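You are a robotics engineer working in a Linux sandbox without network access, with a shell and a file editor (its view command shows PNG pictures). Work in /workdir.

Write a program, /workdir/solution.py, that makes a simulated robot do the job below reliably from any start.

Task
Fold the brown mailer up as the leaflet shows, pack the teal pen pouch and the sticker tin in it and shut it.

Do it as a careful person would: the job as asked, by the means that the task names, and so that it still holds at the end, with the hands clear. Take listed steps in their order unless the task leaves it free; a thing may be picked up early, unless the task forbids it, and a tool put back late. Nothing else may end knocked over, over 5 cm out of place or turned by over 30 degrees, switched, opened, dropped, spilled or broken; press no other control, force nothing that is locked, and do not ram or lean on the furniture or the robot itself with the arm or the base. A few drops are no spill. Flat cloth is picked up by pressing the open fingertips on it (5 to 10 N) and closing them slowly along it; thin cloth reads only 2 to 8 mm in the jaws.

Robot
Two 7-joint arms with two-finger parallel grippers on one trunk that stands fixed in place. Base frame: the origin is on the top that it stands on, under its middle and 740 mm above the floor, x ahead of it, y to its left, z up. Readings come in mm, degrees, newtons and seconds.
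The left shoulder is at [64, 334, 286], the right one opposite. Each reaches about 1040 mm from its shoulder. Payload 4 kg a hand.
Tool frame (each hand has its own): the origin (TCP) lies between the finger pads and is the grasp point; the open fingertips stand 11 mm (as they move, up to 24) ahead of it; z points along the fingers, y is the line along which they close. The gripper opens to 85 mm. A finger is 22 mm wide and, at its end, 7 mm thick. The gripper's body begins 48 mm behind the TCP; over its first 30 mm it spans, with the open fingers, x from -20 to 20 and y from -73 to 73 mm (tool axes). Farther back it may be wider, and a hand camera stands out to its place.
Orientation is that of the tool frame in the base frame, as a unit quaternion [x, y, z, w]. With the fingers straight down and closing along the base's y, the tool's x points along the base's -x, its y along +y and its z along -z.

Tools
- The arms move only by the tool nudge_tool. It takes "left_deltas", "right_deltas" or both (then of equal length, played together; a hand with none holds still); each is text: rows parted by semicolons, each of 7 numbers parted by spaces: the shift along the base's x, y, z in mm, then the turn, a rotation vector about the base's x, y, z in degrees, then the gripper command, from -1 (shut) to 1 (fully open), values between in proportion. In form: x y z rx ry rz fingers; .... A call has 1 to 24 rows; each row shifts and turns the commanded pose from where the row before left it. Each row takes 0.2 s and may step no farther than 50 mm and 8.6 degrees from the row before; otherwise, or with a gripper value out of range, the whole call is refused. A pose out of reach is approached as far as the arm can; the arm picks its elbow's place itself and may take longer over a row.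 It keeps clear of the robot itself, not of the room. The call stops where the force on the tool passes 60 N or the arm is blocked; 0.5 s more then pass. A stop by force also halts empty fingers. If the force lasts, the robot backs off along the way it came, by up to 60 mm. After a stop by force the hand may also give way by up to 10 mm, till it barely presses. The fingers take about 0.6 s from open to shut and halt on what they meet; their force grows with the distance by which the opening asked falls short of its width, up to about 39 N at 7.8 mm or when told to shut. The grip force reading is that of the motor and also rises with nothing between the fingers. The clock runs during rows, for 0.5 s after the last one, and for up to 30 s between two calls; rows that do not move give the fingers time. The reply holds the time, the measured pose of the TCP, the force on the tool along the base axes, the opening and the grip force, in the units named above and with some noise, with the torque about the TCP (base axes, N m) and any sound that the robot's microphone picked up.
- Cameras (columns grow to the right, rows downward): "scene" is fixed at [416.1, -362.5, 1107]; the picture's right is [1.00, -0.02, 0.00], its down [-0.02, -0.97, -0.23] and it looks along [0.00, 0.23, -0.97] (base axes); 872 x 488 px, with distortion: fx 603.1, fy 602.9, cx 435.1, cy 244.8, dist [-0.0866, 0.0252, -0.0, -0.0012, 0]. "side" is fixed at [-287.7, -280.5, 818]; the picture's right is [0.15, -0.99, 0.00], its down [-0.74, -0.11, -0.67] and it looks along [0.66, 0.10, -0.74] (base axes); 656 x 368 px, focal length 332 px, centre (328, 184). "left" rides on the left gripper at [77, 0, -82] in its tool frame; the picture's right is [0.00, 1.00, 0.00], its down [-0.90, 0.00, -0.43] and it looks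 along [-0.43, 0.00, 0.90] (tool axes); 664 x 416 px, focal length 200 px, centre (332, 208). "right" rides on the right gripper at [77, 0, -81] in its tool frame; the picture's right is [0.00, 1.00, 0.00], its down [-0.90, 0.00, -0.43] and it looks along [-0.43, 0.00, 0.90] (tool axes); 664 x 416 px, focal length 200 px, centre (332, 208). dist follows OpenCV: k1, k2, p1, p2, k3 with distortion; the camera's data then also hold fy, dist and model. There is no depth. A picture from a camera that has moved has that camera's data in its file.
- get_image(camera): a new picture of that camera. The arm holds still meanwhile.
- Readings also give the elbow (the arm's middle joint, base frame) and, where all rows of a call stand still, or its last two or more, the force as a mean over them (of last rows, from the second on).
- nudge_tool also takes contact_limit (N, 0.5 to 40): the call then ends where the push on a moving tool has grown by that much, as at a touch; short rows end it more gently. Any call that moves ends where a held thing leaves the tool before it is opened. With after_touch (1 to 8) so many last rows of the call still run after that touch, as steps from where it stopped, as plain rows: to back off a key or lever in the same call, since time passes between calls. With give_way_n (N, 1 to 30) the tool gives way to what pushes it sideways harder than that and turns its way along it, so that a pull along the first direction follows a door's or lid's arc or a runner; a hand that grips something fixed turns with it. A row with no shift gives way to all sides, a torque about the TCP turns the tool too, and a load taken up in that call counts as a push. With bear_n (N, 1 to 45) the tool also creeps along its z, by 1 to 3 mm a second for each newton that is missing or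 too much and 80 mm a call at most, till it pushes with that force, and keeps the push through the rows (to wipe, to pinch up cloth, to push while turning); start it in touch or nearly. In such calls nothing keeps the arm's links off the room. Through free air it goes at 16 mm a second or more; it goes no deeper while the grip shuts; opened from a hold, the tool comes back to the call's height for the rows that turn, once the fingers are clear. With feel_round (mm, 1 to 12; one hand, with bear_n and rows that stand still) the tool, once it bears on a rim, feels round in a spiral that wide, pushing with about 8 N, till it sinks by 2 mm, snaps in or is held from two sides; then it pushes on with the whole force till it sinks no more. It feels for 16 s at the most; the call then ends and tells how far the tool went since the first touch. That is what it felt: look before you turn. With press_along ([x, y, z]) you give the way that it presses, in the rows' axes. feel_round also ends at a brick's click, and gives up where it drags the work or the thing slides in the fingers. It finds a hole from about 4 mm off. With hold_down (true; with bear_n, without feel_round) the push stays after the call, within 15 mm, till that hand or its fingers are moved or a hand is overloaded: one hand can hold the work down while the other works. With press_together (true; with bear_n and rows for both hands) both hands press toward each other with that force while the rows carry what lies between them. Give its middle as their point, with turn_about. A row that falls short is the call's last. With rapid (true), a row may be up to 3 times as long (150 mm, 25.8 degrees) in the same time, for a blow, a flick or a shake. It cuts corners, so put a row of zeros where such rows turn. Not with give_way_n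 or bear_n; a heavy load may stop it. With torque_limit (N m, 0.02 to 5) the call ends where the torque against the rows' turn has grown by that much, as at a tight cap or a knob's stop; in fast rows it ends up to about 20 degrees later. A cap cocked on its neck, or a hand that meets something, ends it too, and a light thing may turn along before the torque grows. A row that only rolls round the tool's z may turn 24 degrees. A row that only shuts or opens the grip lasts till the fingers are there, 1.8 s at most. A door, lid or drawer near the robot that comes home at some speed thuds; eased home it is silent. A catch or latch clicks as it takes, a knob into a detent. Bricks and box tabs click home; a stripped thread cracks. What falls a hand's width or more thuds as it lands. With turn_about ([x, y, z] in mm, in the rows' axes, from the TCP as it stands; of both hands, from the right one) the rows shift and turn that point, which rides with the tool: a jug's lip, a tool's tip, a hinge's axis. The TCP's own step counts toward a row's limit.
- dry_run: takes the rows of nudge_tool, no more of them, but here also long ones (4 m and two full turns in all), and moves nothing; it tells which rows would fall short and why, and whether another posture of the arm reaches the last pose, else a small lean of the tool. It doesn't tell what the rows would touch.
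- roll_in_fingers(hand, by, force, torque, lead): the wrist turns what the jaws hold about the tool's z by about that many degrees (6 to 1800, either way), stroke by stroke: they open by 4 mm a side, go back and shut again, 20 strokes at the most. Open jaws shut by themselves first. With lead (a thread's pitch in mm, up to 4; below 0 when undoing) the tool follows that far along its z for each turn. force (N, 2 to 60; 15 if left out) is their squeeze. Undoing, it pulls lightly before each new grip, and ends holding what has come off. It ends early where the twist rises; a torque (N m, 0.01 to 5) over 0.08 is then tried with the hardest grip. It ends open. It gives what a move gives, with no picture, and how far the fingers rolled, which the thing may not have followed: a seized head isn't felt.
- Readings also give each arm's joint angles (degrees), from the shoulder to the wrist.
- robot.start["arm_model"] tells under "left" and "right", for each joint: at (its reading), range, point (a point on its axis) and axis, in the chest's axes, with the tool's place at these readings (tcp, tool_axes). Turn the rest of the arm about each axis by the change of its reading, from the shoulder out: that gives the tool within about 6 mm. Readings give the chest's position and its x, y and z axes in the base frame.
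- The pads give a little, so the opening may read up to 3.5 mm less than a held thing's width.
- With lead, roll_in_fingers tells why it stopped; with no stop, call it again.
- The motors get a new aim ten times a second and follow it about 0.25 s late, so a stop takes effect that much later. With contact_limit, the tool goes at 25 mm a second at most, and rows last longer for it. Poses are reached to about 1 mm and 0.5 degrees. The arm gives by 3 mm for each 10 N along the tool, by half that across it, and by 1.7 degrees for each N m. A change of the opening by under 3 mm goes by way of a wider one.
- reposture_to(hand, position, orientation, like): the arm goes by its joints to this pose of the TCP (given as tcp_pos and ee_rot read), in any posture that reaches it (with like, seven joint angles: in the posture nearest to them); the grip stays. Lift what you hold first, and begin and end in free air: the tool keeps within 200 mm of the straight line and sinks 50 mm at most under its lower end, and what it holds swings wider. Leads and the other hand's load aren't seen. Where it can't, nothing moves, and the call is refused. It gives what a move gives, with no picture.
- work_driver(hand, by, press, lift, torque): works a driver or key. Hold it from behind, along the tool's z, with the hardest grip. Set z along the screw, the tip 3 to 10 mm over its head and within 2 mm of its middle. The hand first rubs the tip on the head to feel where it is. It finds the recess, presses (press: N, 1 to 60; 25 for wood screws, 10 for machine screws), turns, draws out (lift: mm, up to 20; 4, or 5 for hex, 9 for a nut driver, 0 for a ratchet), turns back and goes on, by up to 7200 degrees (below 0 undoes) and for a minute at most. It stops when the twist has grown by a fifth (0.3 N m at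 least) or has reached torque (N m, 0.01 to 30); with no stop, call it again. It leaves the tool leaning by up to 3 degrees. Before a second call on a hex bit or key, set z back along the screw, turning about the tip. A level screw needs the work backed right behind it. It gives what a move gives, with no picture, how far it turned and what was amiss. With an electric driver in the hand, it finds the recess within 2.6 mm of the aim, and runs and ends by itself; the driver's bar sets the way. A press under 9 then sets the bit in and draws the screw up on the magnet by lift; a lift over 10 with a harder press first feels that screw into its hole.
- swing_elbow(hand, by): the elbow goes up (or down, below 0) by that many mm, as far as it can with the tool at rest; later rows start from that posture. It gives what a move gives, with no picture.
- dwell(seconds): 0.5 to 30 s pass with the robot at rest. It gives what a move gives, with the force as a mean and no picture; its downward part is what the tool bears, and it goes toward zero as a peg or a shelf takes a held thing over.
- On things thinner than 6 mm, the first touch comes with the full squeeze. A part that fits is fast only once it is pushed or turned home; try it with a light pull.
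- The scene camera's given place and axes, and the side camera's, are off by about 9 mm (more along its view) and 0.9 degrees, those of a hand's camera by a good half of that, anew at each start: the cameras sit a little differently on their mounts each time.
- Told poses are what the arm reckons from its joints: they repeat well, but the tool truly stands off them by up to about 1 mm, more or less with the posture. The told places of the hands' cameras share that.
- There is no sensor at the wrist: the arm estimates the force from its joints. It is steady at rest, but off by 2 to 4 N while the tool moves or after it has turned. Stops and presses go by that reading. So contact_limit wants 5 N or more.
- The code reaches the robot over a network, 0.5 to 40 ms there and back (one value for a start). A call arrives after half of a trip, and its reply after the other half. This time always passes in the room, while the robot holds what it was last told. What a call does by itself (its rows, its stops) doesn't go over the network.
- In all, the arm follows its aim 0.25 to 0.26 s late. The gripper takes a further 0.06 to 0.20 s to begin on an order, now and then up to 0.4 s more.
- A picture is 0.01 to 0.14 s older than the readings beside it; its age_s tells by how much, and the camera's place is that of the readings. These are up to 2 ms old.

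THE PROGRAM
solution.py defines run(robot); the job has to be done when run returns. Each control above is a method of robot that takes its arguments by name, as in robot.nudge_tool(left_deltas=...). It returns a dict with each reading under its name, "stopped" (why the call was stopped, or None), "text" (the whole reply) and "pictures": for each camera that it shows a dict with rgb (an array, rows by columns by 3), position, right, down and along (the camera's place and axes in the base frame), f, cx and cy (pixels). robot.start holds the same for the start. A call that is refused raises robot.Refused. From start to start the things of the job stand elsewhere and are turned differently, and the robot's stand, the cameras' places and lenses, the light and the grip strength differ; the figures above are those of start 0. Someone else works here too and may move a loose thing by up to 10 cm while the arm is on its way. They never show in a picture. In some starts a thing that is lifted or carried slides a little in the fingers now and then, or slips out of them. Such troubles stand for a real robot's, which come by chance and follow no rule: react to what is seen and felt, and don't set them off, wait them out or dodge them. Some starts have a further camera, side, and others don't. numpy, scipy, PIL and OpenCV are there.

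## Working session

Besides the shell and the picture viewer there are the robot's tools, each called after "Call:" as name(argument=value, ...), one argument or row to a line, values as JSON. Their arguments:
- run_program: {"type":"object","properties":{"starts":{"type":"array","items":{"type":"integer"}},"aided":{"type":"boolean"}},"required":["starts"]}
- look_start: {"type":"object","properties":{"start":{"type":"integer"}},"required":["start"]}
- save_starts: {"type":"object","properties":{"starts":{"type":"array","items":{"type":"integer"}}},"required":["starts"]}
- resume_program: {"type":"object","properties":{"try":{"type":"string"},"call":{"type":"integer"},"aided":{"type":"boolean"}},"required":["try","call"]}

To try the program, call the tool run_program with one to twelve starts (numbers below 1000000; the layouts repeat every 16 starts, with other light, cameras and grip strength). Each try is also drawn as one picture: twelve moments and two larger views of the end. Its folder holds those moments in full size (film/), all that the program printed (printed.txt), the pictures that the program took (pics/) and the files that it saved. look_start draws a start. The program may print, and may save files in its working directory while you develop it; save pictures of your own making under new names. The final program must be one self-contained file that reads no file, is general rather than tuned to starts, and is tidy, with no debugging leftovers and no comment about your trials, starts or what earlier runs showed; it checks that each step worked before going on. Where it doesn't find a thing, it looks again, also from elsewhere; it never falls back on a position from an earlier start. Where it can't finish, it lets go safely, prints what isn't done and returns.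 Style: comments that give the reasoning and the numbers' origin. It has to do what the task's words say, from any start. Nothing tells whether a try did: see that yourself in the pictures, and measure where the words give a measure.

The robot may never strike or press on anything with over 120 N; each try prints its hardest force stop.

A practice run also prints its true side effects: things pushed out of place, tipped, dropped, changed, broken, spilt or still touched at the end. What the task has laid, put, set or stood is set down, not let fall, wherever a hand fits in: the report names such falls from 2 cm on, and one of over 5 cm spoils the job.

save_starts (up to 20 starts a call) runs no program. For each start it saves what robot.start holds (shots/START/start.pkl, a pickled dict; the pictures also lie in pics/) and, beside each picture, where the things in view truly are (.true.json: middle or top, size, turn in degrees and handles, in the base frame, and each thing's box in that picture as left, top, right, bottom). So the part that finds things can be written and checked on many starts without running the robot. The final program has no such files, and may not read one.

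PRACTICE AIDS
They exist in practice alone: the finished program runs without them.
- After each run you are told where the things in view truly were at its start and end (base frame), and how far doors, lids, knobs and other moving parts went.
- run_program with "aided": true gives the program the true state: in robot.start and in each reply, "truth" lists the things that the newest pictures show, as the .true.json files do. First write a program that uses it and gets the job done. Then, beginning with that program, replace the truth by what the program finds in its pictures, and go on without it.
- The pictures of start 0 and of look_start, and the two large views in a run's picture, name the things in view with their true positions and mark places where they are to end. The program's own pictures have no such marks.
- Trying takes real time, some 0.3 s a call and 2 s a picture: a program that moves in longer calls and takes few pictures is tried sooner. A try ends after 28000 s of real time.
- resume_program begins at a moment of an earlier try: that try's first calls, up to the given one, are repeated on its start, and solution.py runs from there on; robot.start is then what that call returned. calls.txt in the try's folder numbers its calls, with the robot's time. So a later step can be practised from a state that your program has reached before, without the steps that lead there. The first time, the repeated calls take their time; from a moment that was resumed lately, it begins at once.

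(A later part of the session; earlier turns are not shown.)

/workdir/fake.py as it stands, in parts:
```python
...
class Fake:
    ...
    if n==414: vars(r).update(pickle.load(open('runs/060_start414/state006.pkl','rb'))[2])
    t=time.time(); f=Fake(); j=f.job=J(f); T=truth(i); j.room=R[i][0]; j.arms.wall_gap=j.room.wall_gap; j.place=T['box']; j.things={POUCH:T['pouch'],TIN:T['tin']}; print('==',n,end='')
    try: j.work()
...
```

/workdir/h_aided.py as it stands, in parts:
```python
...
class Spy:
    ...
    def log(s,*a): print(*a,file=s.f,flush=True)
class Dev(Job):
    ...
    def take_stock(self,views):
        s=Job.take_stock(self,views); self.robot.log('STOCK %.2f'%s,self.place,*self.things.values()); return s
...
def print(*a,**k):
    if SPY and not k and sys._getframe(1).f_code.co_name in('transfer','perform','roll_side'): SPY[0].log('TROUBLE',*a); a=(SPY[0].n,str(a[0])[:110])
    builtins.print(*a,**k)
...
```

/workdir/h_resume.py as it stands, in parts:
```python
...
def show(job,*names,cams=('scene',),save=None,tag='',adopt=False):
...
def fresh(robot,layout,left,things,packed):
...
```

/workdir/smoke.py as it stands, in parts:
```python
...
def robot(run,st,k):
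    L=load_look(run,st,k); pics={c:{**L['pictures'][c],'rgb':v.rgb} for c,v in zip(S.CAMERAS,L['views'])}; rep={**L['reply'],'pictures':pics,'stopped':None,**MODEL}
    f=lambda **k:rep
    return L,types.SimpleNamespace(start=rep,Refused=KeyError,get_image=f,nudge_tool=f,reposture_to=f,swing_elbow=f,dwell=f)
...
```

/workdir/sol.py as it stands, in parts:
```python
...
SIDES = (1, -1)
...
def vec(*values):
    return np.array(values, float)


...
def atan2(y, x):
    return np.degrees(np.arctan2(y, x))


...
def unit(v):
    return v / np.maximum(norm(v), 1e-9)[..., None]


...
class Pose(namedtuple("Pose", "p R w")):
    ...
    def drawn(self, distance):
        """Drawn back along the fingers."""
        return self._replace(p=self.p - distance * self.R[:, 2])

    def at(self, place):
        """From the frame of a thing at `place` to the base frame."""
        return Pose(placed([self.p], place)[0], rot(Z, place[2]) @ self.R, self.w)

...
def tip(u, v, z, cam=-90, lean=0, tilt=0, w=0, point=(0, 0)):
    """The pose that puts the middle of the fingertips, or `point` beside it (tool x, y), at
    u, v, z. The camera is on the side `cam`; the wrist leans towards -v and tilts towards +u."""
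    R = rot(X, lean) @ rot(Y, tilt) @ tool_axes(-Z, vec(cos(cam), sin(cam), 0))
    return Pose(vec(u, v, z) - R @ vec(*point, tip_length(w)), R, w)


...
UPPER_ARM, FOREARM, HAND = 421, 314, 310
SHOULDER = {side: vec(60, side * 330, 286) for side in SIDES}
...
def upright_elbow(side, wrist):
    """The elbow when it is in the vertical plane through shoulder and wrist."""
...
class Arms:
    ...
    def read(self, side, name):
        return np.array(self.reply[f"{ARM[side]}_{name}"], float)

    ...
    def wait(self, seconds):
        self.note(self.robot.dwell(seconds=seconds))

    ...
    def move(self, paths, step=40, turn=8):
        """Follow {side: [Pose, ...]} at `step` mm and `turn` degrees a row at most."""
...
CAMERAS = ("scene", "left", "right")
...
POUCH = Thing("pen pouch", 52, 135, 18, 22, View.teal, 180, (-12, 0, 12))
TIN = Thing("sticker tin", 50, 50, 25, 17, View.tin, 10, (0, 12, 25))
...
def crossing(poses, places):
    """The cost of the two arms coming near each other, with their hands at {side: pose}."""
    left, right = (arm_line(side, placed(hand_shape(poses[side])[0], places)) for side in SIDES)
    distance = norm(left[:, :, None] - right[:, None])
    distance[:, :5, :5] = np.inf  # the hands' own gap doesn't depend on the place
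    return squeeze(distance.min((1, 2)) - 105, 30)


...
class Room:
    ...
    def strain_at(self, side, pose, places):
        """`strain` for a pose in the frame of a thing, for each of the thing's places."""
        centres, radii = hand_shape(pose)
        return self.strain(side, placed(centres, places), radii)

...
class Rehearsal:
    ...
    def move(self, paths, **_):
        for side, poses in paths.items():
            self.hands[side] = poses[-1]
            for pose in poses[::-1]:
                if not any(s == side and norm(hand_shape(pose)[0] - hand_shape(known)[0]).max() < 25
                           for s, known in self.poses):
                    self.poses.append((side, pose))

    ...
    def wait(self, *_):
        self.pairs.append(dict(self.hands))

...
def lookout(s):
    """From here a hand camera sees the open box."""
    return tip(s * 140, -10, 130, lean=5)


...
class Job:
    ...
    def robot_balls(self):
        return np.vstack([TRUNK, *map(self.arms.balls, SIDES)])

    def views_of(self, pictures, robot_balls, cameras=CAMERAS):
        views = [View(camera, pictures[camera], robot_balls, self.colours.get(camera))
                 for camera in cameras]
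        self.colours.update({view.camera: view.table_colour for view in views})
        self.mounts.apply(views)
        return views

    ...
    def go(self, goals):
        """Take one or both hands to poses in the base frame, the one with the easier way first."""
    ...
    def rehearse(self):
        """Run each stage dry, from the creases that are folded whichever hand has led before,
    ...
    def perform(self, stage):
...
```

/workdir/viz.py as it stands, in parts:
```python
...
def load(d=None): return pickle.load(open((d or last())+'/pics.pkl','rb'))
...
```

```bash
cd /workdir && cat src/40_vision.py
```

```text
# ---------------------------------------------------------------------------- seeing

CAMERAS = ("scene", "left", "right")


def ball_chain(start, end, radius):
    """Balls (x, y, z, radius) that cover a rod."""
    count = int(norm(end - start) / radius) + 2
    return np.c_[np.linspace(start, end, count), np.full(count, radius)]


# The robot's own fixed parts: the arms' columns, the trunk's foot, bracket, pole and head.
TRUNK = np.vstack([ball_chain(SHOULDER[s] * (1, 1, 0), SHOULDER[s], 50) for s in SIDES]
                  + [ball_chain(vec(0, 0, 30), vec(0, 0, 110), 50),
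                     ball_chain(vec(20, 0, 130), vec(-80, 0, 130), 42),
                     ball_chain(vec(-10, 0, 130), vec(-165, 0, 760), 24), [(-140, 0, 870, 70)]])


class View:
    """One picture with its camera, and which of its pixels are not hidden by the robot.

    Card and table top differ little in brightness, but card is redder. `red` is a mix of the
    log colour ratios in which the wood's grain cancels; it is 0 for the table, about 1 for
    flat card, up to 4 for card in shade and more for the floor. `warm` is 1 for the table and
    near 0 for anything grey."""

    def __init__(self, camera, picture, robot_balls, table_colour=None):
        self.camera = camera
        self.told = np.array(picture["position"], float)
        self.axes = np.array([picture[k] for k in ("right", "down", "along")], float)
        self.focal = vec(picture["f"], picture.get("fy", picture["f"]))
        self.centre = vec(picture["cx"], picture["cy"])
        self.dist = np.array(picture.get("dist", np.zeros(5)), float)
        self.error = np.zeros(6)  # how the camera sits off its told pose: shift, then turn

        logs = np.log(cv2.GaussianBlur(np.float32(picture["rgb"]), (0, 0), 0.7) + 4)
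        red_green, green_blue = logs[..., 0] - logs[..., 1], logs[..., 1] - logs[..., 2]
        red = 32 * red_green - 13 * green_blue
        self.light = logs[..., 1]
        self.free = self.not_behind(robot_balls)
        overexposed = logs[..., 0] > np.log(254)
        if table_colour is None:
            table_colour = self.commonest_colour(np.dstack([red, green_blue, self.light]),
                                                 self.free * ~overexposed)
        self.table_colour = table_colour
        self.warm = 1 + (green_blue - table_colour[1]) / 0.24
        self.red = red - table_colour[0]
        self.red[overexposed & (self.warm > 0.6) & (self.red < 0.35)] = 0.35  # card or table
        self.light = self.light - table_colour[2]

    def commonest_colour(self, colours, usable):
        """The table's colour under this camera's cast. Wood and card are the commonest yellowish
        sight around the robot's feet, and of all that looks like them most is wood."""
        def alike(a, b):
            return (abs(a - b) < (2.5, 0.08, 0.6)).all(-1)

        pixels = self.project(grid(np.arange(-200, 500, 25), np.arange(-500, 501, 25), [0]))
        column, row = pixels[self.sample(usable, pixels) > 0.99].astype(int).T
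        near = colours[row, column] if len(row) else colours[usable > 0.99][::300]
        yellowish = np.exp(-((near[:, 1] - 0.29) / 0.13) ** 2)
        rough = near[np.argmax(alike(near, near[:, None]).sum(1) * yellowish)]
        return np.percentile(colours[alike(colours, rough) & (usable > 0)], 40, axis=0)

    def not_behind(self, balls):
        height, width = self.light.shape
        pixels = grid(np.arange(1.5, height, 4), np.arange(1.5, width, 4))[:, ::-1]
        flat = cv2.undistortPoints(((pixels - self.centre) / self.focal)[:, None], np.eye(3),
                                   self.dist)[:, 0]
        rays = unit(np.c_[flat, np.ones(len(flat))]) @ self.axes
        to_ball, radius = balls[:, :3] - self.told, balls[:, 3] + 3
        tangent = norm(to_ball) ** 2 - radius ** 2
        hit = rays @ to_ball[tangent > 0].T > np.sqrt(tangent[tangent > 0])
        return cv2.resize(np.float32(~hit.any(1)).reshape(-1, len(np.arange(1.5, width, 4))),
                          (width, height))

    def leave_out_walls(self, place, folds):
        """Count the pixels behind the box's standing panels as hidden too."""
        for panel, R, t in zip(PANELS.values(), *panel_frames(folds)):
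            if abs(R[2, 2]) < 0.8:
                corners = placed(panel.outline @ R.T[:2] + t, place)
                cv2.fillPoly(self.free, [np.int32(self.project(corners))], 0)

    @property
    def position(self):
        return self.told + self.error[:3] @ self.axes

    def project(self, points):
        """Pixels of points in the base frame; far outside the picture if behind the camera."""
        seen = (points - self.position) @ (self.axes.T @ rot(self.error[3:], norm(self.error[3:])))
        flat = np.clip(seen[..., :2] / np.maximum(seen[..., 2:], 1e-3), -3, 3)
        if self.dist.any():
            k1, k2, p1, p2, k3 = self.dist
            r2 = np.minimum(norm(flat)[..., None] ** 2, 2.5)
            skew = vec(p2, p1)
            flat = flat * (1 + r2 * (k1 + r2 * (k2 + r2 * k3)) + 2 * (flat @ skew)[..., None])
            flat += r2 * skew
        return flat * self.focal + self.centre

    @staticmethod
    def sample(image, pixels):
        return ndimage.map_coordinates(image, np.moveaxis(pixels[..., ::-1], -1, 0), order=1)

    def wood(self):
        """Table top or flat card."""
        return (abs(self.warm - 1.1) < 0.65) & (abs(self.red - 0.3) < 1.7)

    def card(self):
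        return self.wood() * np.clip(self.red + 0.1, 0, 1)

    def floor(self):
        return (self.warm > 1.9) | (self.red > 3)

    def paper(self):
        return (self.warm < 0.6) * np.clip((self.light + 0.8) / 0.7, 0, 1)

    def teal(self):
        return self.red < -8

    def tin(self):
        """Grey like the tin's bare metal, and better still black like its label."""
        return (self.warm < 0.6) * ~self.teal() * np.clip(0.4 - self.light, 0.8, 1)


def lone(looks):
    """Things are small patches of their colour; the robot, the leaflet and the walls are large."""
    patches, _ = ndimage.label(looks > 0)
    return looks * np.where(np.bincount(patches.ravel())[patches] < 4000, 1, 0.4)


def evidence_map(views, evidence, xs, ys, z):
    """The mean of evidence(view), over the views that see them, for a level grid of points."""
    points = grid(xs, ys, [z])
    total, seen = 0, 0.3
    for view in views:
        pixels = view.project(points)
        free = view.sample(view.free, pixels)
        total = total + free * view.sample(np.float32(evidence(view)), pixels)
        seen = seen + free
    return np.float32(total / seen).reshape(len(xs), len(ys))


def locate(views, is_thing, inside, outside, middle, reach, cell, yaws, allowed=None):
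    """The place (x, y, yaw) within `reach` of `middle` where the points `inside` look most like
    a thing and the points `outside` least, and how well they do (1 at best, 0 by chance)."""
    points = np.vstack([inside, outside])
    weights = np.r_[np.full(len(inside), 0.5 / len(inside)),
                    np.full(len(outside), -0.5 / len(outside))]
    half = int(norm(points[:, :2]).max() / cell) + 2
    xs, ys = (m + np.arange(-reach - half * cell, reach + half * cell, cell) for m in middle[:2])
    maps = {z: evidence_map(views, lambda view: 2.0 * is_thing(view) - 1, xs, ys, z)
            for z in np.unique(points[:, 2])}
    spots = grid(xs, ys, [0]).reshape(len(xs), len(ys), 3)
    mask = (norm(spots[..., :2] - middle[:2]) < reach) & (allowed(spots) if allowed else True)
    best = -2, None
    for yaw in yaws:
        cells = np.round(placed(points, (0, 0, yaw))[:, :2] / cell).astype(int) + half
        score = 0
        for z, level in maps.items():
            kernel = np.zeros((2 * half + 1, 2 * half + 1), np.float32)
            np.add.at(kernel, tuple(cells[points[:, 2] == z].T), weights[points[:, 2] == z])
            score = score + cv2.filter2D(level, -1, kernel, borderType=cv2.BORDER_CONSTANT)
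        score = np.where(mask, cv2.GaussianBlur(score, (0, 0), 1), -1)
        i, j = np.unravel_index(score.argmax(), score.shape)
        if score[i, j] > best[0]:
            best = score[i, j], vec(xs[i], ys[j], yaw)
    return best[::-1]


def find_blank(views, middle=(350, 0), reach=700, yaws=range(-180, 180, 3)):
    """Roughly where the flat blank lies: card inside its outline, none in a band around it."""
    points = grid(np.arange(-270, 271, 6), np.arange(-150, 296, 6), [HALF_CARD])
    column, row = (points[:, :2].astype(int) + 300).T
    gap = ndimage.distance_transform_edt(LABELS < 0)[row, column]
    return locate(views, View.card, points[gap == 0], points[(gap > 4) & (gap < 30)],
                  middle, reach, 5, yaws)


# The leaflet's stand: half its size, where its face meets the table, and how far back the
# face goes for each mm of height.
LEAFLET_HALF, LEAFLET_FRONT, LEAFLET_SLOPE = vec(210, 97, 133), -90, 0.51


def find_leaflet(views, on_table):
    """Where the leaflet stands: white along the border of its face and not just beyond."""
    def face(across, heights):
        across, height = grid(across, heights).T
        return np.c_[across, LEAFLET_FRONT + LEAFLET_SLOPE * height, np.maximum(height, 10)]

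    across, heights = np.arange(-195, 196, 15), (10, 70, 130, 190, 255)
    inside = np.vstack([face(across, (10, 255)), face((-198, -185, 185, 198), heights)])
    outside = np.vstack([face(across, (-40, 285)), face((-240, -225, 225, 240), heights)])
    return locate(views, View.paper, inside, outside, (200, 0), 900, 8, np.arange(-180, 180, 4),
                  lambda points: on_table(points) > 110)


def find_table(views):
    """The table's four edges as (outward direction, distance from the origin, is it a wall).
    The top is the rectangle that holds the most wood and the least else. An edge counts as a
    wall unless the floor shows right behind it."""
    steps = np.arange(-1300, 1300, 8)
    points = grid(steps, steps)
    wood = evidence_map(views, lambda v: 1.5 * v.wood() - 0.5 - 4 * v.floor(),
                        steps, steps, 0).ravel()
    floor = evidence_map(views, lambda v: v.floor() - 0.4, steps, steps, 0).ravel()
    wood /= 1 + (norm(points) / 800) ** 4  # far off, doors and shelves pass for wood
    points, wood, floor = points[wood != 0], wood[wood != 0], floor[wood != 0]

    def rectangle(angle):
        outward = np.array([(cos(angle + 90 * k), sin(angle + 90 * k)) for k in range(4)])
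        distance, limit, wall = outward @ points.T, np.full(4, 300.0), [True] * 4
        for k in (0, 2, 1, 3) * 2:
            lane = (distance[k - 1] < limit[k - 1]) & (distance[k - 3] < limit[k - 3])
            lane &= distance[k] >= 0
            limit[k] = np.bincount(distance[k, lane].astype(int), wood[lane], 1).cumsum().argmax() + 4
            wall[k] = floor[lane & (abs(distance[k] - limit[k] - 90) < 70)].sum() <= 0
        return wood[(distance.T < limit).all(1)].sum(), list(zip(outward, limit, wall))

    rough = max(range(-45, 45, 5), key=lambda angle: rectangle(angle)[0])
    return max(map(rectangle, range(rough - 3, rough + 4)), key=lambda found: found[0])[1]


class Thing(namedtuple("Thing", "name width length corner height looks symmetry leans")):
    """A flat thing with rounded corners. In its own frame x runs across it and y along it."""

    def outline(self, grow, z):
        """Points around it, `grow` outside its rim."""
        core = vec(self.width, self.length, 0) / 2 - self.corner * vec(1, 1, 0)
        angles = np.arange(5, 360, 10)
        outward = np.c_[cos(angles), sin(angles), 0 * angles]
        radius = self.corner + grow
        flanks = grid((-core[0] - radius, core[0] + radius), np.arange(-core[1], core[1], 6), [0])
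        return np.vstack([np.sign(outward) * core + radius * outward, flanks]) + z * Z

    def balls(self):
        """Balls (x, y, z, radius) that cover it."""
        end = (self.length - self.width) / 2 * Y
        return ball_chain(self.height / 2 * Z - end, self.height / 2 * Z + end, self.width / 2)

    def find(self, views, allowed, middle=(300, 0), reach=900, ground=0):
        """Its place and score (see `locate`), if it lies at the height `ground`."""
        def looks(view):
            return lone(self.looks(view)) if reach > 200 else self.looks(view)

        top = ground + self.height - 2
        inside = np.vstack([self.outline(grow, top) for grow in (-2, -5, -8, -11)])
        outside = np.vstack([self.outline(grow, top) for grow in (3, 6, 10, 14)])
        place, _ = locate(views, looks, inside, outside, middle, reach, 4,
                          range(0, self.symmetry, 10), allowed)
        return locate(views, looks, inside, outside, place, 15, 1, place[2] + np.arange(-7, 8),
                      allowed)

    def on_edge(self):
        """The thing as it looks when it stands on its narrow side."""
        return self._replace(width=self.height, corner=self.height / 2, height=0.7 * self.width,
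                             symmetry=180)

    def turned_like(self, place, other):
        """The same place, counted with the yaw that is nearest to the other's."""
        return place - Z * self.symmetry * round((place[2] - other[2]) / self.symmetry)


POUCH = Thing("pen pouch", 52, 135, 18, 22, View.teal, 180, (-12, 0, 12))
TIN = Thing("sticker tin", 50, 50, 25, 17, View.tin, 10, (0, 12, 25))
```

```bash
cd /workdir && head -25 runs/077_start718/calls.txt | tr '\n' ';'; cat y4.py; cat data.py | head -40; cat lo lg; ./lo 078 718 | head -20
```

```text
1 1.4 s nudge_tool;2 9.3 s reposture_to;3 14.3 s reposture_to;4 14.3 s get_image;5 14.3 s get_image;6 14.4 s get_image;7 41.0 s nudge_tool;8 46.9 s nudge_tool;9 49.0 s nudge_tool;10 50.0 s reposture_to;11 51.1 s reposture_to;12 52.1 s reposture_to;13 53.3 s reposture_to;14 54.1 s reposture_to;15 55.2 s reposture_to;16 55.2 s get_image;17 56.6 s nudge_tool;18 56.6 s get_image;19 58.0 s nudge_tool;20 59.9 s nudge_tool;21 60.8 s nudge_tool;22 66.3 s nudge_tool;23 69.1 s nudge_tool;24 70.4 s reposture_to;25 71.5 s reposture_to;def run(robot):
    spy=Spy(robot); job=spy.job=Dev(spy)
    try:
        job.survey(); job.rehearse()
        n=11 if job.room.leaflet[0]>300 else 5
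        while len(job.todo)>n: job.perform(job.todo[0]); job.todo.pop(0)
    except Exception as e: print('FAIL',job.todo[0].name,spy.n,repr(e)); spy.log(traceback.format_exc())
import pickle,glob,json,numpy as np,cv2,viz
np.set_printoptions(precision=1,suppress=True,linewidth=190)
def survey(i): return pickle.load(open(sorted(glob.glob(f'/workdir/runs/0[23]*_start{i}/survey.pkl'))[-1],'rb'))
def truth(i):
    T={}
    for f in glob.glob(f'/workdir/shots/{i%16}/pics/*.true.json'):
        for t in json.load(open(f))['things']: T[t['name']]=t
    return {k:np.array([*T[n]['centre'][:2],T[n]['yaw']]) for k,n in dict(box='brown mailer',pouch='teal pen pouch',tin='sticker tin',leaflet='mailer leaflet').items() if n in T}
import sol,types
MODEL={k:v for k,v in pickle.load(open('/workdir/shots/0/start.pkl','rb')).items() if k in('arm_model','chest position')}
def arms_of(r): return sol.Arms(types.SimpleNamespace(start={**MODEL,**r}))
def views_of(i):
    S=survey(i); out=[]; col={}
    for r in S[::-1]:
        a=arms_of(r); balls=np.vstack([sol.TRUNK,a.balls(1),a.balls(-1)])
        for c,p in r['pictures'].items():
            if c=='side': continue
            v=sol.View(c,p,balls,col.get(c)); col[c]=v.table_colour; v.rgb=p['rgb']; out.append(v)
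    return out
def classes(v):
    im=v.rgb//3
    for f,c in (('table',(200,200,0)),('card',(200,100,0)),('floor',(120,0,0)),('paper',(255,255,255)),('teal',(0,255,255))): im[getattr(v,f)()]=c
    m=v.free<0.5; im[m]=v.rgb[m]//2+np.uint8([0,0,100]); return im
def overlay(v,place,folds,k=2):
    o=sol.Outline(v,place,folds); m,q=o.match(1.5); im=cv2.resize(v.rgb,None,fx=k,fy=k,interpolation=cv2.INTER_CUBIC)
    for p,g in zip(o.pixels,q): cv2.circle(im,tuple(np.int32(((p+.5)*k-.5)*16)),20,(0,255,0) if g>.4 else (255,0,0),-1,cv2.LINE_AA,4)
    return im
REF={'back wall':(0,56.6),'front wall':(0,-56.6),'left outer wall':(-98.3,0),'right outer wall':(98.3,0)}
def fine_truth(things,flat=False):
    T={t['name'].replace('brown mailer ',''):t for t in things}; t=T['brown mailer']; ref=dict(REF)
    if flat: ref.update({'left wall top':(-161.3,0),'right wall top':(161.3,0),'left inner wall':(-168.1,0),'right inner wall':(168.1,0),'lid':(0,119.5),'tuck flap':(0,228.3)})
    A=np.array([(0,0)]+[ref[k] for k in ref if k in T])@[1,1j]; B=np.array([t['centre'][:2]]+[T[k]['pivot'][:2] for k in ref if k in T])@[1,1j]
    r=((B-B.mean())*np.conj(A-A.mean())).sum()+3300*np.exp(1j*np.radians(t['yaw'])); r/=abs(r); c=B.mean()-r*A.mean(); return np.array([c.real,c.imag,np.degrees(np.angle(r))])
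def start_truth(i): return fine_truth([t for f in glob.glob(f'/workdir/shots/{i%16}/pics/*.true.json') for t in json.load(open(f))['things']],True)
def load_look(run,start,k):
    d=glob.glob(f'/workdir/runs/*{run}_start{start}')[0]; L=pickle.load(open(f'{d}/look{k:02d}.pkl','rb')); a=arms_of(L['reply']); balls=np.vstack([sol.TRUNK,a.balls(1),a.balls(-1)]); V=[]
    for i,c in enumerate(sol.CAMERAS):
        p=dict(L['pictures'][c]); p['rgb']=cv2.imdecode(p['rgb'],1); v=sol.View(c,p,balls,L['colours'].get(c)); v.rgb=p['rgb']; v.error=L['errors'].reshape(-1,6)[i]; V.append(v)
    L['views']=V; L['arms']=a; return L
def true_state(L):
#!/bin/bash
# lo RUN START: compact overview (only looks with news)
python3 - "$@" <<'P'
import sys,glob,re
for st in sys.argv[2:]:
    f=glob.glob('/workdir/runs/*%s_start%s/log.txt'%(sys.argv[1],st))[0]; n=0; out='#### %s'%st
    for l in open(f):
        l=l.rstrip()
        m=re.match(r'(\d+) \d+s (\S*)',l)
        if m:
            n=m[1]
            if '|' in l: out+=' {%s %s}'%(n,l.split('|',1)[1].replace('stopped: stopped in','').replace('heard:','').strip()[:60])
        elif l.startswith('====='): out+='\n%s %s:'%(n,l[6:].replace('fold the ',''))
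        elif l.startswith('LOOK'):
            m=re.match(r'LOOK (\d+) \[(.*?)\] moved (\d+) (?:err \[(.*?)\])?(.*)',l+' '); e=[float(x) for x in (m[4] or '0').split()]
            if m[5].strip() or int(m[3])>4 or max(map(abs,e))>2: out+=' L%s%s%s %s;'%(m[1],' mv'+m[3] if int(m[3])>4 else '',' ERR%s'%e if max(map(abs,e))>2 else '',m[5].strip())
        elif l.startswith(('TROUBLE','SIGHT','TRANSFER')): out+='\n    '+re.sub(r'\s+',' ',l).replace('.0','').replace('. ',' ')[:170]
    print(out)
P
#!/bin/bash
# lg RUN START [pattern|a,b] : overview or call range
f=$(ls -d /workdir/runs/*$1_start$2)/log.txt
if [ -z "$3" ]; then grep -E "^[A-Z=]|\|" $f | cut -c1-${W:-200}; else awk -v a=$3 -v b=$4 '$1+0>0{n=$1+0} n>=a&&n<=b' $f | cut -c1-${W:-230}; fi
#### 718
3 front wall:
    TRANSFER r tin 0.7 1 y5 lean-15 [ 39 -132 277] [ 535 -120 90] L5 ERR[2.6, 0.0, -0.0] ; L6 mv26 ERR[2.2, 0.1, 0.0] ; L7 ERR[2.4, 0.1, -0.0] ; L8 mv12 ERR[2.3, -0.3, 0.0] ; L9 ERR[2.2, -0.1, 0.0] ; L10 mv6 ERR[2.6, -0.1, -0.0] ; L12 front=13(15); L13 front=90(90) fe+=-23(-22) fe-=-23(-23);
```

View /workdir/runs/077_start718/film.png

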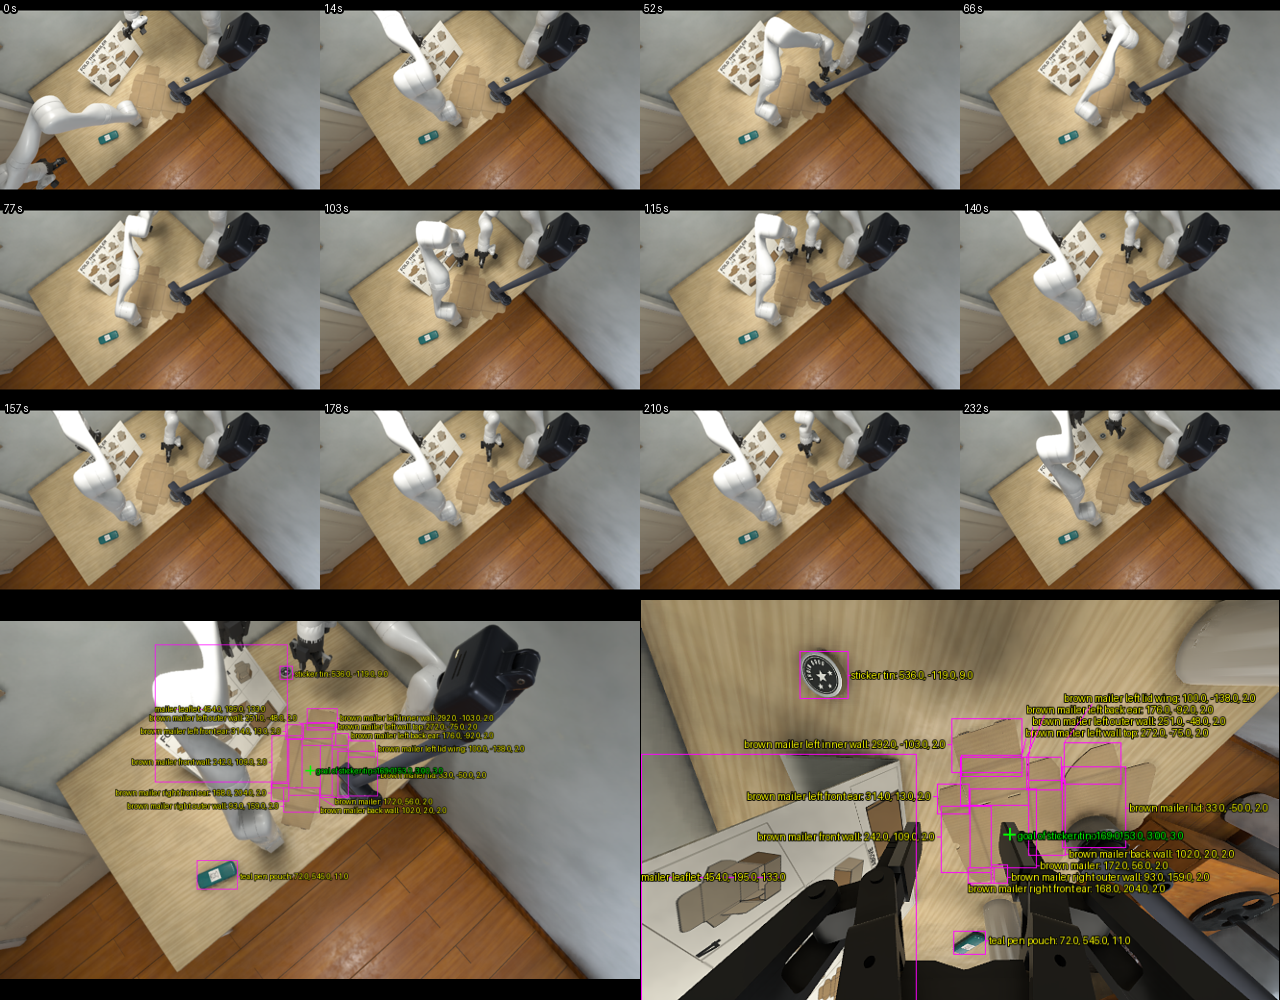

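```bash
cd /workdir && cat > z1.py <<'E'
import json
def pic(d,name):
    p=json.load(open(f'{d}/{name}.json')); p['rgb']=cv2.imread(f'{d}/{name}.png')[...,::-1].copy(); return p
def run(robot):
    d='/workdir/runs/077_start718/pics'
    S=pickle.load(open('/workdir/shots/718/start.pkl','rb'))
    robot.start.setdefault('arm_model',S['arm_model'])
    spy=Spy(robot); spy.n=6; job=spy.job=Dev(spy)
    now=job.arms.reply; job.arms.reply=S; at_start=job.robot_balls(); job.arms.reply=now
    views=job.views_of({c:pic(d,n+'_'+c) for c,n in zip(CAMERAS,('005','006','007'))},job.robot_balls())+job.views_of({c:pic(d,'000_'+c) for c in CAMERAS},at_start)
    job.take_stock(views); print(job.room.edges,job.room.leaflet,job.place)
    try:
        job.rehearse()
        while len(job.todo)>11: job.perform(job.todo[0]); job.todo.pop(0)
    except Exception as e: print('FAIL',job.todo[0].name,spy.n,repr(e)); spy.log(traceback.format_exc())
E
./mk h_aided.py z1.py
```

```text
(no output)
```

Call:
save_starts(
  starts=[718],
)

```text
shots/718: start.pkl, pics/000_scene.true.json, pics/000_right.true.json, pics/000_left.true.json, pics/000_side.true.json
```

Call:
resume_program(
  try="077_start718",
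  call=6,
  aided=true,
)

```text
start 718: the program ran to its end; ended at 224 s after 127 calls; force stops 0; side effects: none; picture: runs/080_start718/film.png
truly, at the start (base frame, mm): brown mailer middle [138.0, 160.0, 2.0], turned 129.0 degrees; teal pen pouch middle [72.0, 545.0, 11.0], turned 164.0 degrees; brown mailer inside top [135.0, 157.0, 3.0], turned 129.0 degrees; sticker tin middle [37.0, -133.0, 9.0], turned -142.0 degrees; mailer leaflet middle [454.0, 195.0, 133.0], turned -73.0 degrees; brown mailer left inner wall middle [264.0, 6.0, 2.0], turned to 0.0 degrees (shut 90.0, open 0.0); brown mailer left wall top middle [242.0, 32.0, 2.0], turned to 0.0 degrees (shut 90.0, open 0.0); brown mailer left front ear middle [281.0, 122.0, 2.0], turned to -0.0 degrees (shut 90.0, open 0.0); brown mailer left outer wall middle [220.0, 59.0, 2.0], turned to -0.0 degrees (shut 90.0, open 0.0); brown mailer left back ear middle [147.0, 12.0, 2.0], turned to 0.0 degrees (shut 90.0, open 0.0); brown mailer front wall middle [206.0, 215.0, 2.0], turned to 0.0 degrees (shut 90.0, open 0.0); brown mailer left lid wing middle [72.0, -36.0, 2.0], turned to 0.0 degrees (shut 90.0, open 0.0)
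truly, at the end (base frame, mm): brown mailer middle [169.0, 49.0, 2.0], turned 129.0 degrees; teal pen pouch middle [72.0, 545.0, 11.0], turned 164.0 degrees; brown mailer inside top [166.0, 47.0, 3.0], turned 129.0 degrees; sticker tin middle [537.0, -119.0, 9.0], turned 58.0 degrees; brown mailer left inner wall middle [295.0, -105.0, 2.0], turned to 1.1 degrees (shut 90.0, open 0.0); brown mailer left wall top middle [273.0, -78.0, 2.0], turned to -0.8 degrees (shut 90.0, open 0.0); brown mailer left outer wall middle [251.0, -51.0, 2.0], turned to 0.1 degrees (shut 90.0, open 0.0); brown mailer left front ear middle [312.0, 11.0, 2.0], turned to 0.0 degrees (shut 90.0, open 0.0); brown mailer left back ear middle [178.0, -98.0, 2.0], turned to 0.0 degrees (shut 90.0, open 0.0); brown mailer left lid wing middle [103.0, -146.0, 2.0], turned to 0.0 degrees (shut 90.0, open 0.0); mailer leaflet middle [454.0, 195.0, 133.0], turned -73.0 degrees; brown mailer front wall middle [237.0, 105.0, 2.0], turned to 0.2 degrees (shut 90.0, open 0.0); brown mailer back wall middle [101.0, -6.0, 2.0], turned to -0.2 degrees (shut 90.0, open 0.0); brown mailer lid middle [34.0, -61.0, 2.0], turned to 0.1 degrees (shut 90.0, open 0.0); brown mailer tuck flap middle [-30.0, -113.0, 2.0], turned to -0.0 degrees (shut 90.0, open 0.0); brown mailer right front ear middle [161.0, 197.0, 2.0], turned to 0.1 degrees (shut 90.0, open 0.0)
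truly, parts that move: brown mailer left inner wall turns from 90 (shut) to 0 (open) degrees: 0 at the start, 0 to 1.2 on the way, 1.1 at the end; brown mailer left wall top turns from 90 (shut) to 0 (open) degrees: 0 at the start, -1.4 to 0 on the way, -0.8 at the end; brown mailer left front ear turns from 90 (shut) to 0 (open) degrees: -0 at the start, -0 to -0 on the way, 0 at the end; brown mailer left outer wall turns from 90 (shut) to 0 (open) degrees: -0 at the start, -0 to 0.3 on the way, 0.1 at the end; brown mailer left back ear turns from 90 (shut) to 0 (open) degrees: 0 at the start, 0 to 0 on the way, 0 at the end; brown mailer front wall turns from 90 (shut) to 0 (open) degrees: 0 at the start, 0 to 0.2 on the way, 0.2 at the end; brown mailer left lid wing turns from 90 (shut) to 0 (open) degrees: 0 at the start, 0 to 0 on the way, 0 at the end; brown mailer tuck flap turns from 90 (shut) to 0 (open) degrees: -0 at the start, -0 to -0 on the way, -0 at the end
[(array([1., 0.]), np.float64(752.0), np.True_), (array([0., 1.]), np.float64(832.0), np.False_), (array([-1.,  0.]), np.float64(95.0), np.False_), (array([-0., -1.]), np.float64(448.0), np.True_)] [452. 204. -76.] [140.6 160.4 129.1]
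59 fold the front wall: stopped in row 2 (right hand): the arm was blocked (upper arm on something outside); the 
74 fold the front wall: stopped in row 2 (right hand): the arm was blocked (upper arm on something outside); the 
84 fold the front wall: stopped in row 2 (right hand): the arm was blocked (upper arm on something outside); the 
115 fold the front wall: stopped in row 2 (right hand): the arm was blocked (forearm on something outside); the co
133 fold the front wall: stopped in row 2 (right hand): the arm was blocked (forearm on something outside); the co
FAIL fold the front wall 133 Trouble('could not fold the front wall')
```

```bash
cd /workdir && W=170 ./lg 080 718 36 76; awk '{printf "%s %s tcp[%.0f %.0f %.0f] el[%.0f %.0f %.0f] q[",$1,$2,$20,$21,$22,$27,$28,$29; for(i=30;i<=36;i++) printf "%.0f ",$i; print "]"}' runs/080_start718/joints.txt | sed -n '24,56p'
```

```text
36 100s travel>go_to l[-195 -71 70] F[0 -0 2] w0 r*[-262 54 130] F[0 2 0] w0
37 102s travel>go_to l[-195 -71 70] F[1 -0 2] w0 r*[-195 71 72] F[1 -0 -1] w0
LOOK 4 [139 160 129] moved 2 err [ 1.5 -0.3 -0. ] 
41 104s prepare>slide l*[-195 -70 0] F[1 -0 4] w0 r*[-195 71 2] F[1 -1 -1] w0
42 106s prepare>slide l*[-195 -63 0] F[0 -3 4] w0 r*[-195 63 2] F[2 4 -2] w0
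43 107s place_elbow>reposture reposture_to l[-195 -63 0] F[0 -3 4] w0 r[-195 63 2] F[0 5 2] w0
44 108s place_elbow>reposture reposture_to l[-195 -63 0] F[0 -3 4] w0 r[-195 63 2] F[0 5 2] w0
45 108s place_elbow>reposture reposture_to l[-195 -63 0] F[-0 -3 4] w0 r[-195 63 2] F[0 5 2] w0
46 109s place_elbow>reposture reposture_to l[-195 -63 0] F[0 -3 4] w0 r[-195 63 2] F[0 4 2] w0
47 110s place_elbow>reposture reposture_to l[-195 -63 0] F[-0 -3 4] w0 r[-195 63 2] F[0 3 2] w0
48 111s place_elbow>reposture reposture_to l[-195 -63 0] F[-0 -3 4] w0 r[-195 63 2] F[0 3 2] w0
49 112s place_elbow>reposture reposture_to l[-195 -63 0] F[0 -3 4] w0 r[-195 63 2] F[0 3 2] w0
50 112s place_elbow>reposture reposture_to l[-195 -63 0] F[-0 -3 4] w0 r[-195 63 2] F[0 3 2] w0
51 116s prepare>slide l*[-282 -25 0] F[1 -6 6] w0 r*[-282 101 1] F[3 3 2] w0
52 117s place_elbow>reposture reposture_to l[-282 -25 0] F[1 -6 5] w0 r[-282 101 1] F[4 3 2] w0
53 117s place_elbow>reposture reposture_to l[-282 -25 0] F[1 -6 5] w0 r[-282 101 1] F[4 3 2] w0
54 118s place_elbow>reposture reposture_to l[-282 -25 0] F[1 -6 5] w0 r[-282 101 1] F[4 2 2] w0
55 119s place_elbow>reposture reposture_to l[-282 -25 0] F[1 -6 5] w0 r[-283 101 1] F[4 2 2] w0
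56 120s place_elbow>reposture reposture_to l[-282 -25 0] F[1 -6 5] w0 r[-283 101 1] F[3 2 2] w0
57 121s prepare>slide l*[-296 -19 0] F[2 -4 5] w0 r*[-297 107 1] F[3 1 2] w0
58 122s place_elbow>reposture reposture_to l[-296 -19 0] F[2 -4 5] w0 r[-297 107 1] F[3 2 2] w0
59 123s prepare>slide l*[-306 -14 0] F[1 -1 2] w0 r*[-306 113 2] F[1 1 -1] w0 | stopped: stopped in row 2 (right hand): the arm was blocked (upper arm on something outsid
TROUBLE fold the front wall: stopped in row 2 (right hand): the arm was blocked (upper arm on something outside); the commanded pose is now the measured one
60 124s place_elbow>reposture reposture_to l[-306 -14 0] F[1 -1 1] w0 r[-306 112 2] F[1 -0 -1] w0
61 125s release>let_go l*[-306 -15 1] F[1 -2 2] w24 r*[-305 112 3] F[3 -0 2] w24
62 126s place_elbow>reposture reposture_to l[-306 -15 1] F[1 -2 2] w24 r[-305 112 3] F[3 -0 1] w24
63 126s release>let_go l*[-306 -14 5] F[1 0 1] w24 r*[-302 113 6] F[1 1 2] w24 | stopped: stopped in row 2 (right hand): the arm was blocked (upper arm on something outsi
64 133s travel>go_to l*[-73 -250 376] F[1 -0 2] w0 r[-302 113 6] F[3 1 -0] w24
65 137s place_elbow>reposture reposture_to l[-74 -250 376] F[1 -0 2] w0 r[-303 110 8] F[-0 1 -1] w24 | stopped: stopped (right hand): the arm was blocked (upper arm on so
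66 138s place_elbow>reposture reposture_to l[-73 -250 376] F[1 -1 3] w0 r[-302 109 10] F[1 0 -2] w24 | stopped: stopped (right hand): the arm was blocked (upper arm on so
67 139s place_elbow>reposture reposture_to l[-73 -250 376] F[1 -0 4] w0 r[-303 109 10] F[1 -0 -1] w24 | stopped: stopped (right hand): the arm was blocked (upper arm on s
68 140s place_elbow>reposture reposture_to l[-73 -250 376] F[1 -1 3] w0 r[-303 110 10] F[0 2 -1] w24 | stopped: stopped (right hand): the arm was blocked (upper arm on so
69 141s place_elbow>reposture reposture_to l[-73 -250 376] F[1 -1 2] w0 r[-303 110 11] F[-0 -0 -2] w24 | stopped: stopped (right hand): the arm was blocked (upper arm on 
70 142s place_elbow>reposture reposture_to l[-73 -250 376] F[0 -1 3] w0 r[-303 110 12] F[1 -1 -3] w24 | stopped: stopped (right hand): the arm was blocked (upper arm on s
71 143s place_elbow>reposture reposture_to l[-73 -250 376] F[-0 -2 2] w0 r[-303 111 12] F[2 -2 -4] w24 | stopped: stopped (right hand): the arm was blocked (upper arm on 
72 144s place_elbow>reposture reposture_to l[-74 -250 376] F[0 -2 1] w0 r[-303 112 13] F[0 -2 -3] w24 | stopped: stopped (right hand): the arm was blocked (upper arm on s
73 145s place_elbow>reposture reposture_to l[-73 -250 376] F[1 -1 1] w0 r[-293 104 15] F[-0 -1 -1] w24 | stopped: stopped (right hand): the arm was blocked (upper arm on 
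74 146s travel>go_to l[-74 -250 376] F[1 -0 1] w0 r*[-291 105 33] F[1 -1 -2] w24 | stopped: stopped in row 2 (right hand): the arm was blocked (upper arm on something out
TROUBLE fold the front wall: stopped in row 2 (right hand): the arm was blocked (upper arm on something outside); the commanded pose is now the measured one
75 147s place_elbow>reposture reposture_to l[-73 -250 376] F[1 -0 1] w0 r[-291 105 33] F[1 -1 -0] w24
76 148s place_elbow>reposture reposture_to l[-73 -250 376] F[0 -0 1] w0 r[-291 105 33] F[0 -1 -2] w24
32 put tcp[480 -330 283] el[183 -310 688] q[12 17 16 91 -5 73 5 ]
33 put tcp[480 -330 283] el[183 -310 688] q[12 17 16 91 -5 73 5 ]
35 go_to tcp[480 -330 283] el[183 -310 688] q[12 17 16 91 -5 73 5 ]
36 go_to tcp[268 -82 153] el[179 -300 688] q[17 17 -24 123 -11 41 119 ]
37 go_to tcp[214 -42 94] el[289 -310 638] q[7 34 -49 130 13 23 157 ]
41 slide tcp[212 -43 24] el[335 -255 596] q[16 43 -36 133 24 9 150 ]
42 slide tcp[219 -38 24] el[338 -257 593] q[16 44 -37 132 24 10 151 ]
43 reposture tcp[219 -38 24] el[338 -257 593] q[16 44 -37 132 24 10 151 ]
44 reposture tcp[219 -38 24] el[338 -257 593] q[16 44 -37 132 24 10 151 ]
45 reposture tcp[219 -38 24] el[338 -257 593] q[16 44 -37 132 24 10 151 ]
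46 reposture tcp[219 -38 24] el[335 -253 595] q[17 43 -35 132 19 10 156 ]
47 reposture tcp[219 -38 24] el[331 -249 598] q[18 43 -34 132 12 10 163 ]
48 reposture tcp[219 -38 24] el[331 -249 598] q[18 43 -34 132 12 10 163 ]
49 reposture tcp[219 -37 24] el[331 -249 598] q[18 43 -34 132 12 10 163 ]
50 reposture tcp[219 -37 24] el[331 -249 598] q[18 43 -34 132 12 10 163 ]
51 slide tcp[245 -129 24] el[354 -366 585] q[-6 45 -42 137 40 14 152 ]
52 reposture tcp[245 -129 24] el[353 -365 586] q[-6 45 -42 137 40 14 152 ]
53 reposture tcp[245 -129 24] el[352 -363 587] q[-5 45 -42 137 37 14 154 ]
54 reposture tcp[245 -129 24] el[351 -360 589] q[-5 44 -41 137 35 13 156 ]
55 reposture tcp[245 -130 24] el[348 -355 592] q[-4 44 -40 137 31 13 161 ]
56 reposture tcp[245 -130 24] el[346 -352 594] q[-3 44 -39 137 28 12 163 ]
57 slide tcp[249 -144 24] el[346 -370 592] q[-7 44 -39 137 30 13 165 ]
58 reposture tcp[249 -144 24] el[346 -370 592] q[-7 44 -39 137 30 14 165 ]
59 slide tcp[251 -154 25] el[344 -383 591] q[-9 44 -40 137 32 15 165 ]
60 reposture tcp[251 -154 25] el[344 -383 591] q[-9 44 -40 137 32 15 165 ]
61 let_go tcp[250 -154 26] el[344 -383 592] q[-9 44 -41 138 32 15 165 ]
62 reposture tcp[250 -154 25] el[344 -383 592] q[-9 44 -41 138 32 15 165 ]
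63 let_go tcp[248 -152 28] el[343 -384 593] q[-9 44 -42 137 32 16 165 ]
64 go_to tcp[248 -152 28] el[343 -384 593] q[-9 44 -42 137 32 16 165 ]
65 reposture tcp[250 -150 31] el[341 -384 594] q[-10 43 -43 137 35 16 162 ]
66 reposture tcp[251 -150 32] el[340 -385 595] q[-10 43 -44 137 38 17 158 ]
67 reposture tcp[251 -150 33] el[340 -385 596] q[-10 43 -45 137 40 17 156 ]
68 reposture tcp[250 -151 33] el[340 -385 595] q[-10 43 -45 138 42 17 155 ]
```

```bash
cd /workdir
python3 - <<'E'
s=open('fake.py').read()
s=s.replace("    t=time.time(); f=Fake()","    if n==718: r.edges=[(np.array(o,float),l,w) for o,l,w in (((1,0),752,True),((0,1),832,False),((-1,0),95,False),((0,-1),448,True))]; r.leaflet=vec(452,204,-76)\n    t=time.time(); f=Fake()")
s=s.replace("print('==',n,end='')","print('==',n,end=''); j.place=vec(139,160,129.1) if n==718 else j.place")
open('fake.py','w').write(s)
E
cat > js.py <<'E'
"joint statistics of fake runs"
import pickle,sys,numpy as np
from sol import *
def inplane(sd,p):
    w=p.drawn(HAND).p; f=unit(w-upright_elbow(sd,w)); n=unit(np.cross(Z,w-SHOULDER[sd])); return atan2(np.cross(f,p.R[:,2])@n,f@p.R[:,2])
for n in sys.argv[1:]:
    R=pickle.load(open('/tmp/rec%s.pkl'%n,'rb')); Q=np.array([r[4] for r in R]); B=np.array([inplane(r[0],r[2]) for r in R]); G=np.array([r[5] for r in R])
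    o=n+':'
    for name,v in (('q6',Q[:,5]),('b',B),('q5',-abs(Q[:,4])),('q7',-abs(Q[:,6])),('q3',-abs(Q[:,2])),('gap',G)):
        i=v.argmin(); o+=' %s %.0f(%s)'%(name,v[i] if name in('q6','b') else abs(v[i]),R[i][1].split('>')[-1][:9] if 'go_to' not in R[i][1] else 'go '+R[i][1].split('>')[0][:6])
    print(o)
E
(./fk "718 0 1 2 3 4 5 6 7" "8 9 10 11 12 13 14 15" > /tmp/fk_old.txt 2>&1 &)
cat > z2.py <<'E'
def run(robot):
    robot.start.setdefault('arm_model',pickle.load(open('/workdir/shots/0/start.pkl','rb'))['arm_model'])
    job=fresh(robot,704%16,1,{},[POUCH,TIN]); N=['front','back','lid','tuck',('wing',1),('wing',-1),('top',1),('top',-1),('outer',1),('outer',-1)]
    show(job,*N,cams=CAMERAS,save=0,adopt=True); print(job.place)
    for s in (1,):
        def stop(v,z): return tip(-s*15,v,z,cam=90,w=80)
        def front(v,z): return tip(0,-v,z,cam=-90,lean=12,w=80)
        print([float(job.room.strain_at(k,p,job.place)) for k,p in ((s,front(70,40)),(-s,stop(70,40)))],crossing({s:front(70,40),-s:stop(70,40)},job.place[None]))
        job.go({s:front(92,110).at(job.place),-s:stop(90,110).at(job.place)})
        job.move({s:[front(92,45)],-s:[stop(90,45)]})
        for v in (74,71,69,67,65):
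            job.move({s:[front(v,45)],-s:[stop(v,45)]},step=3); show(job,*N,cams=CAMERAS,tag=v)
        job.wait(10)
        job.move({s:[front(92,45)],-s:[stop(90,45)]},step=3); show(job,*N,cams=CAMERAS,tag='off')
        job.move({s:[front(92,130)],-s:[stop(90,130)]})
        job.go({k:lookout(k).at(job.place) for k in SIDES}); job.wait(30); show(job,*N,cams=CAMERAS,tag='later',save=1)
E
./mk h_aided.py h_resume.py z2.py
```

```text
(no output)
```

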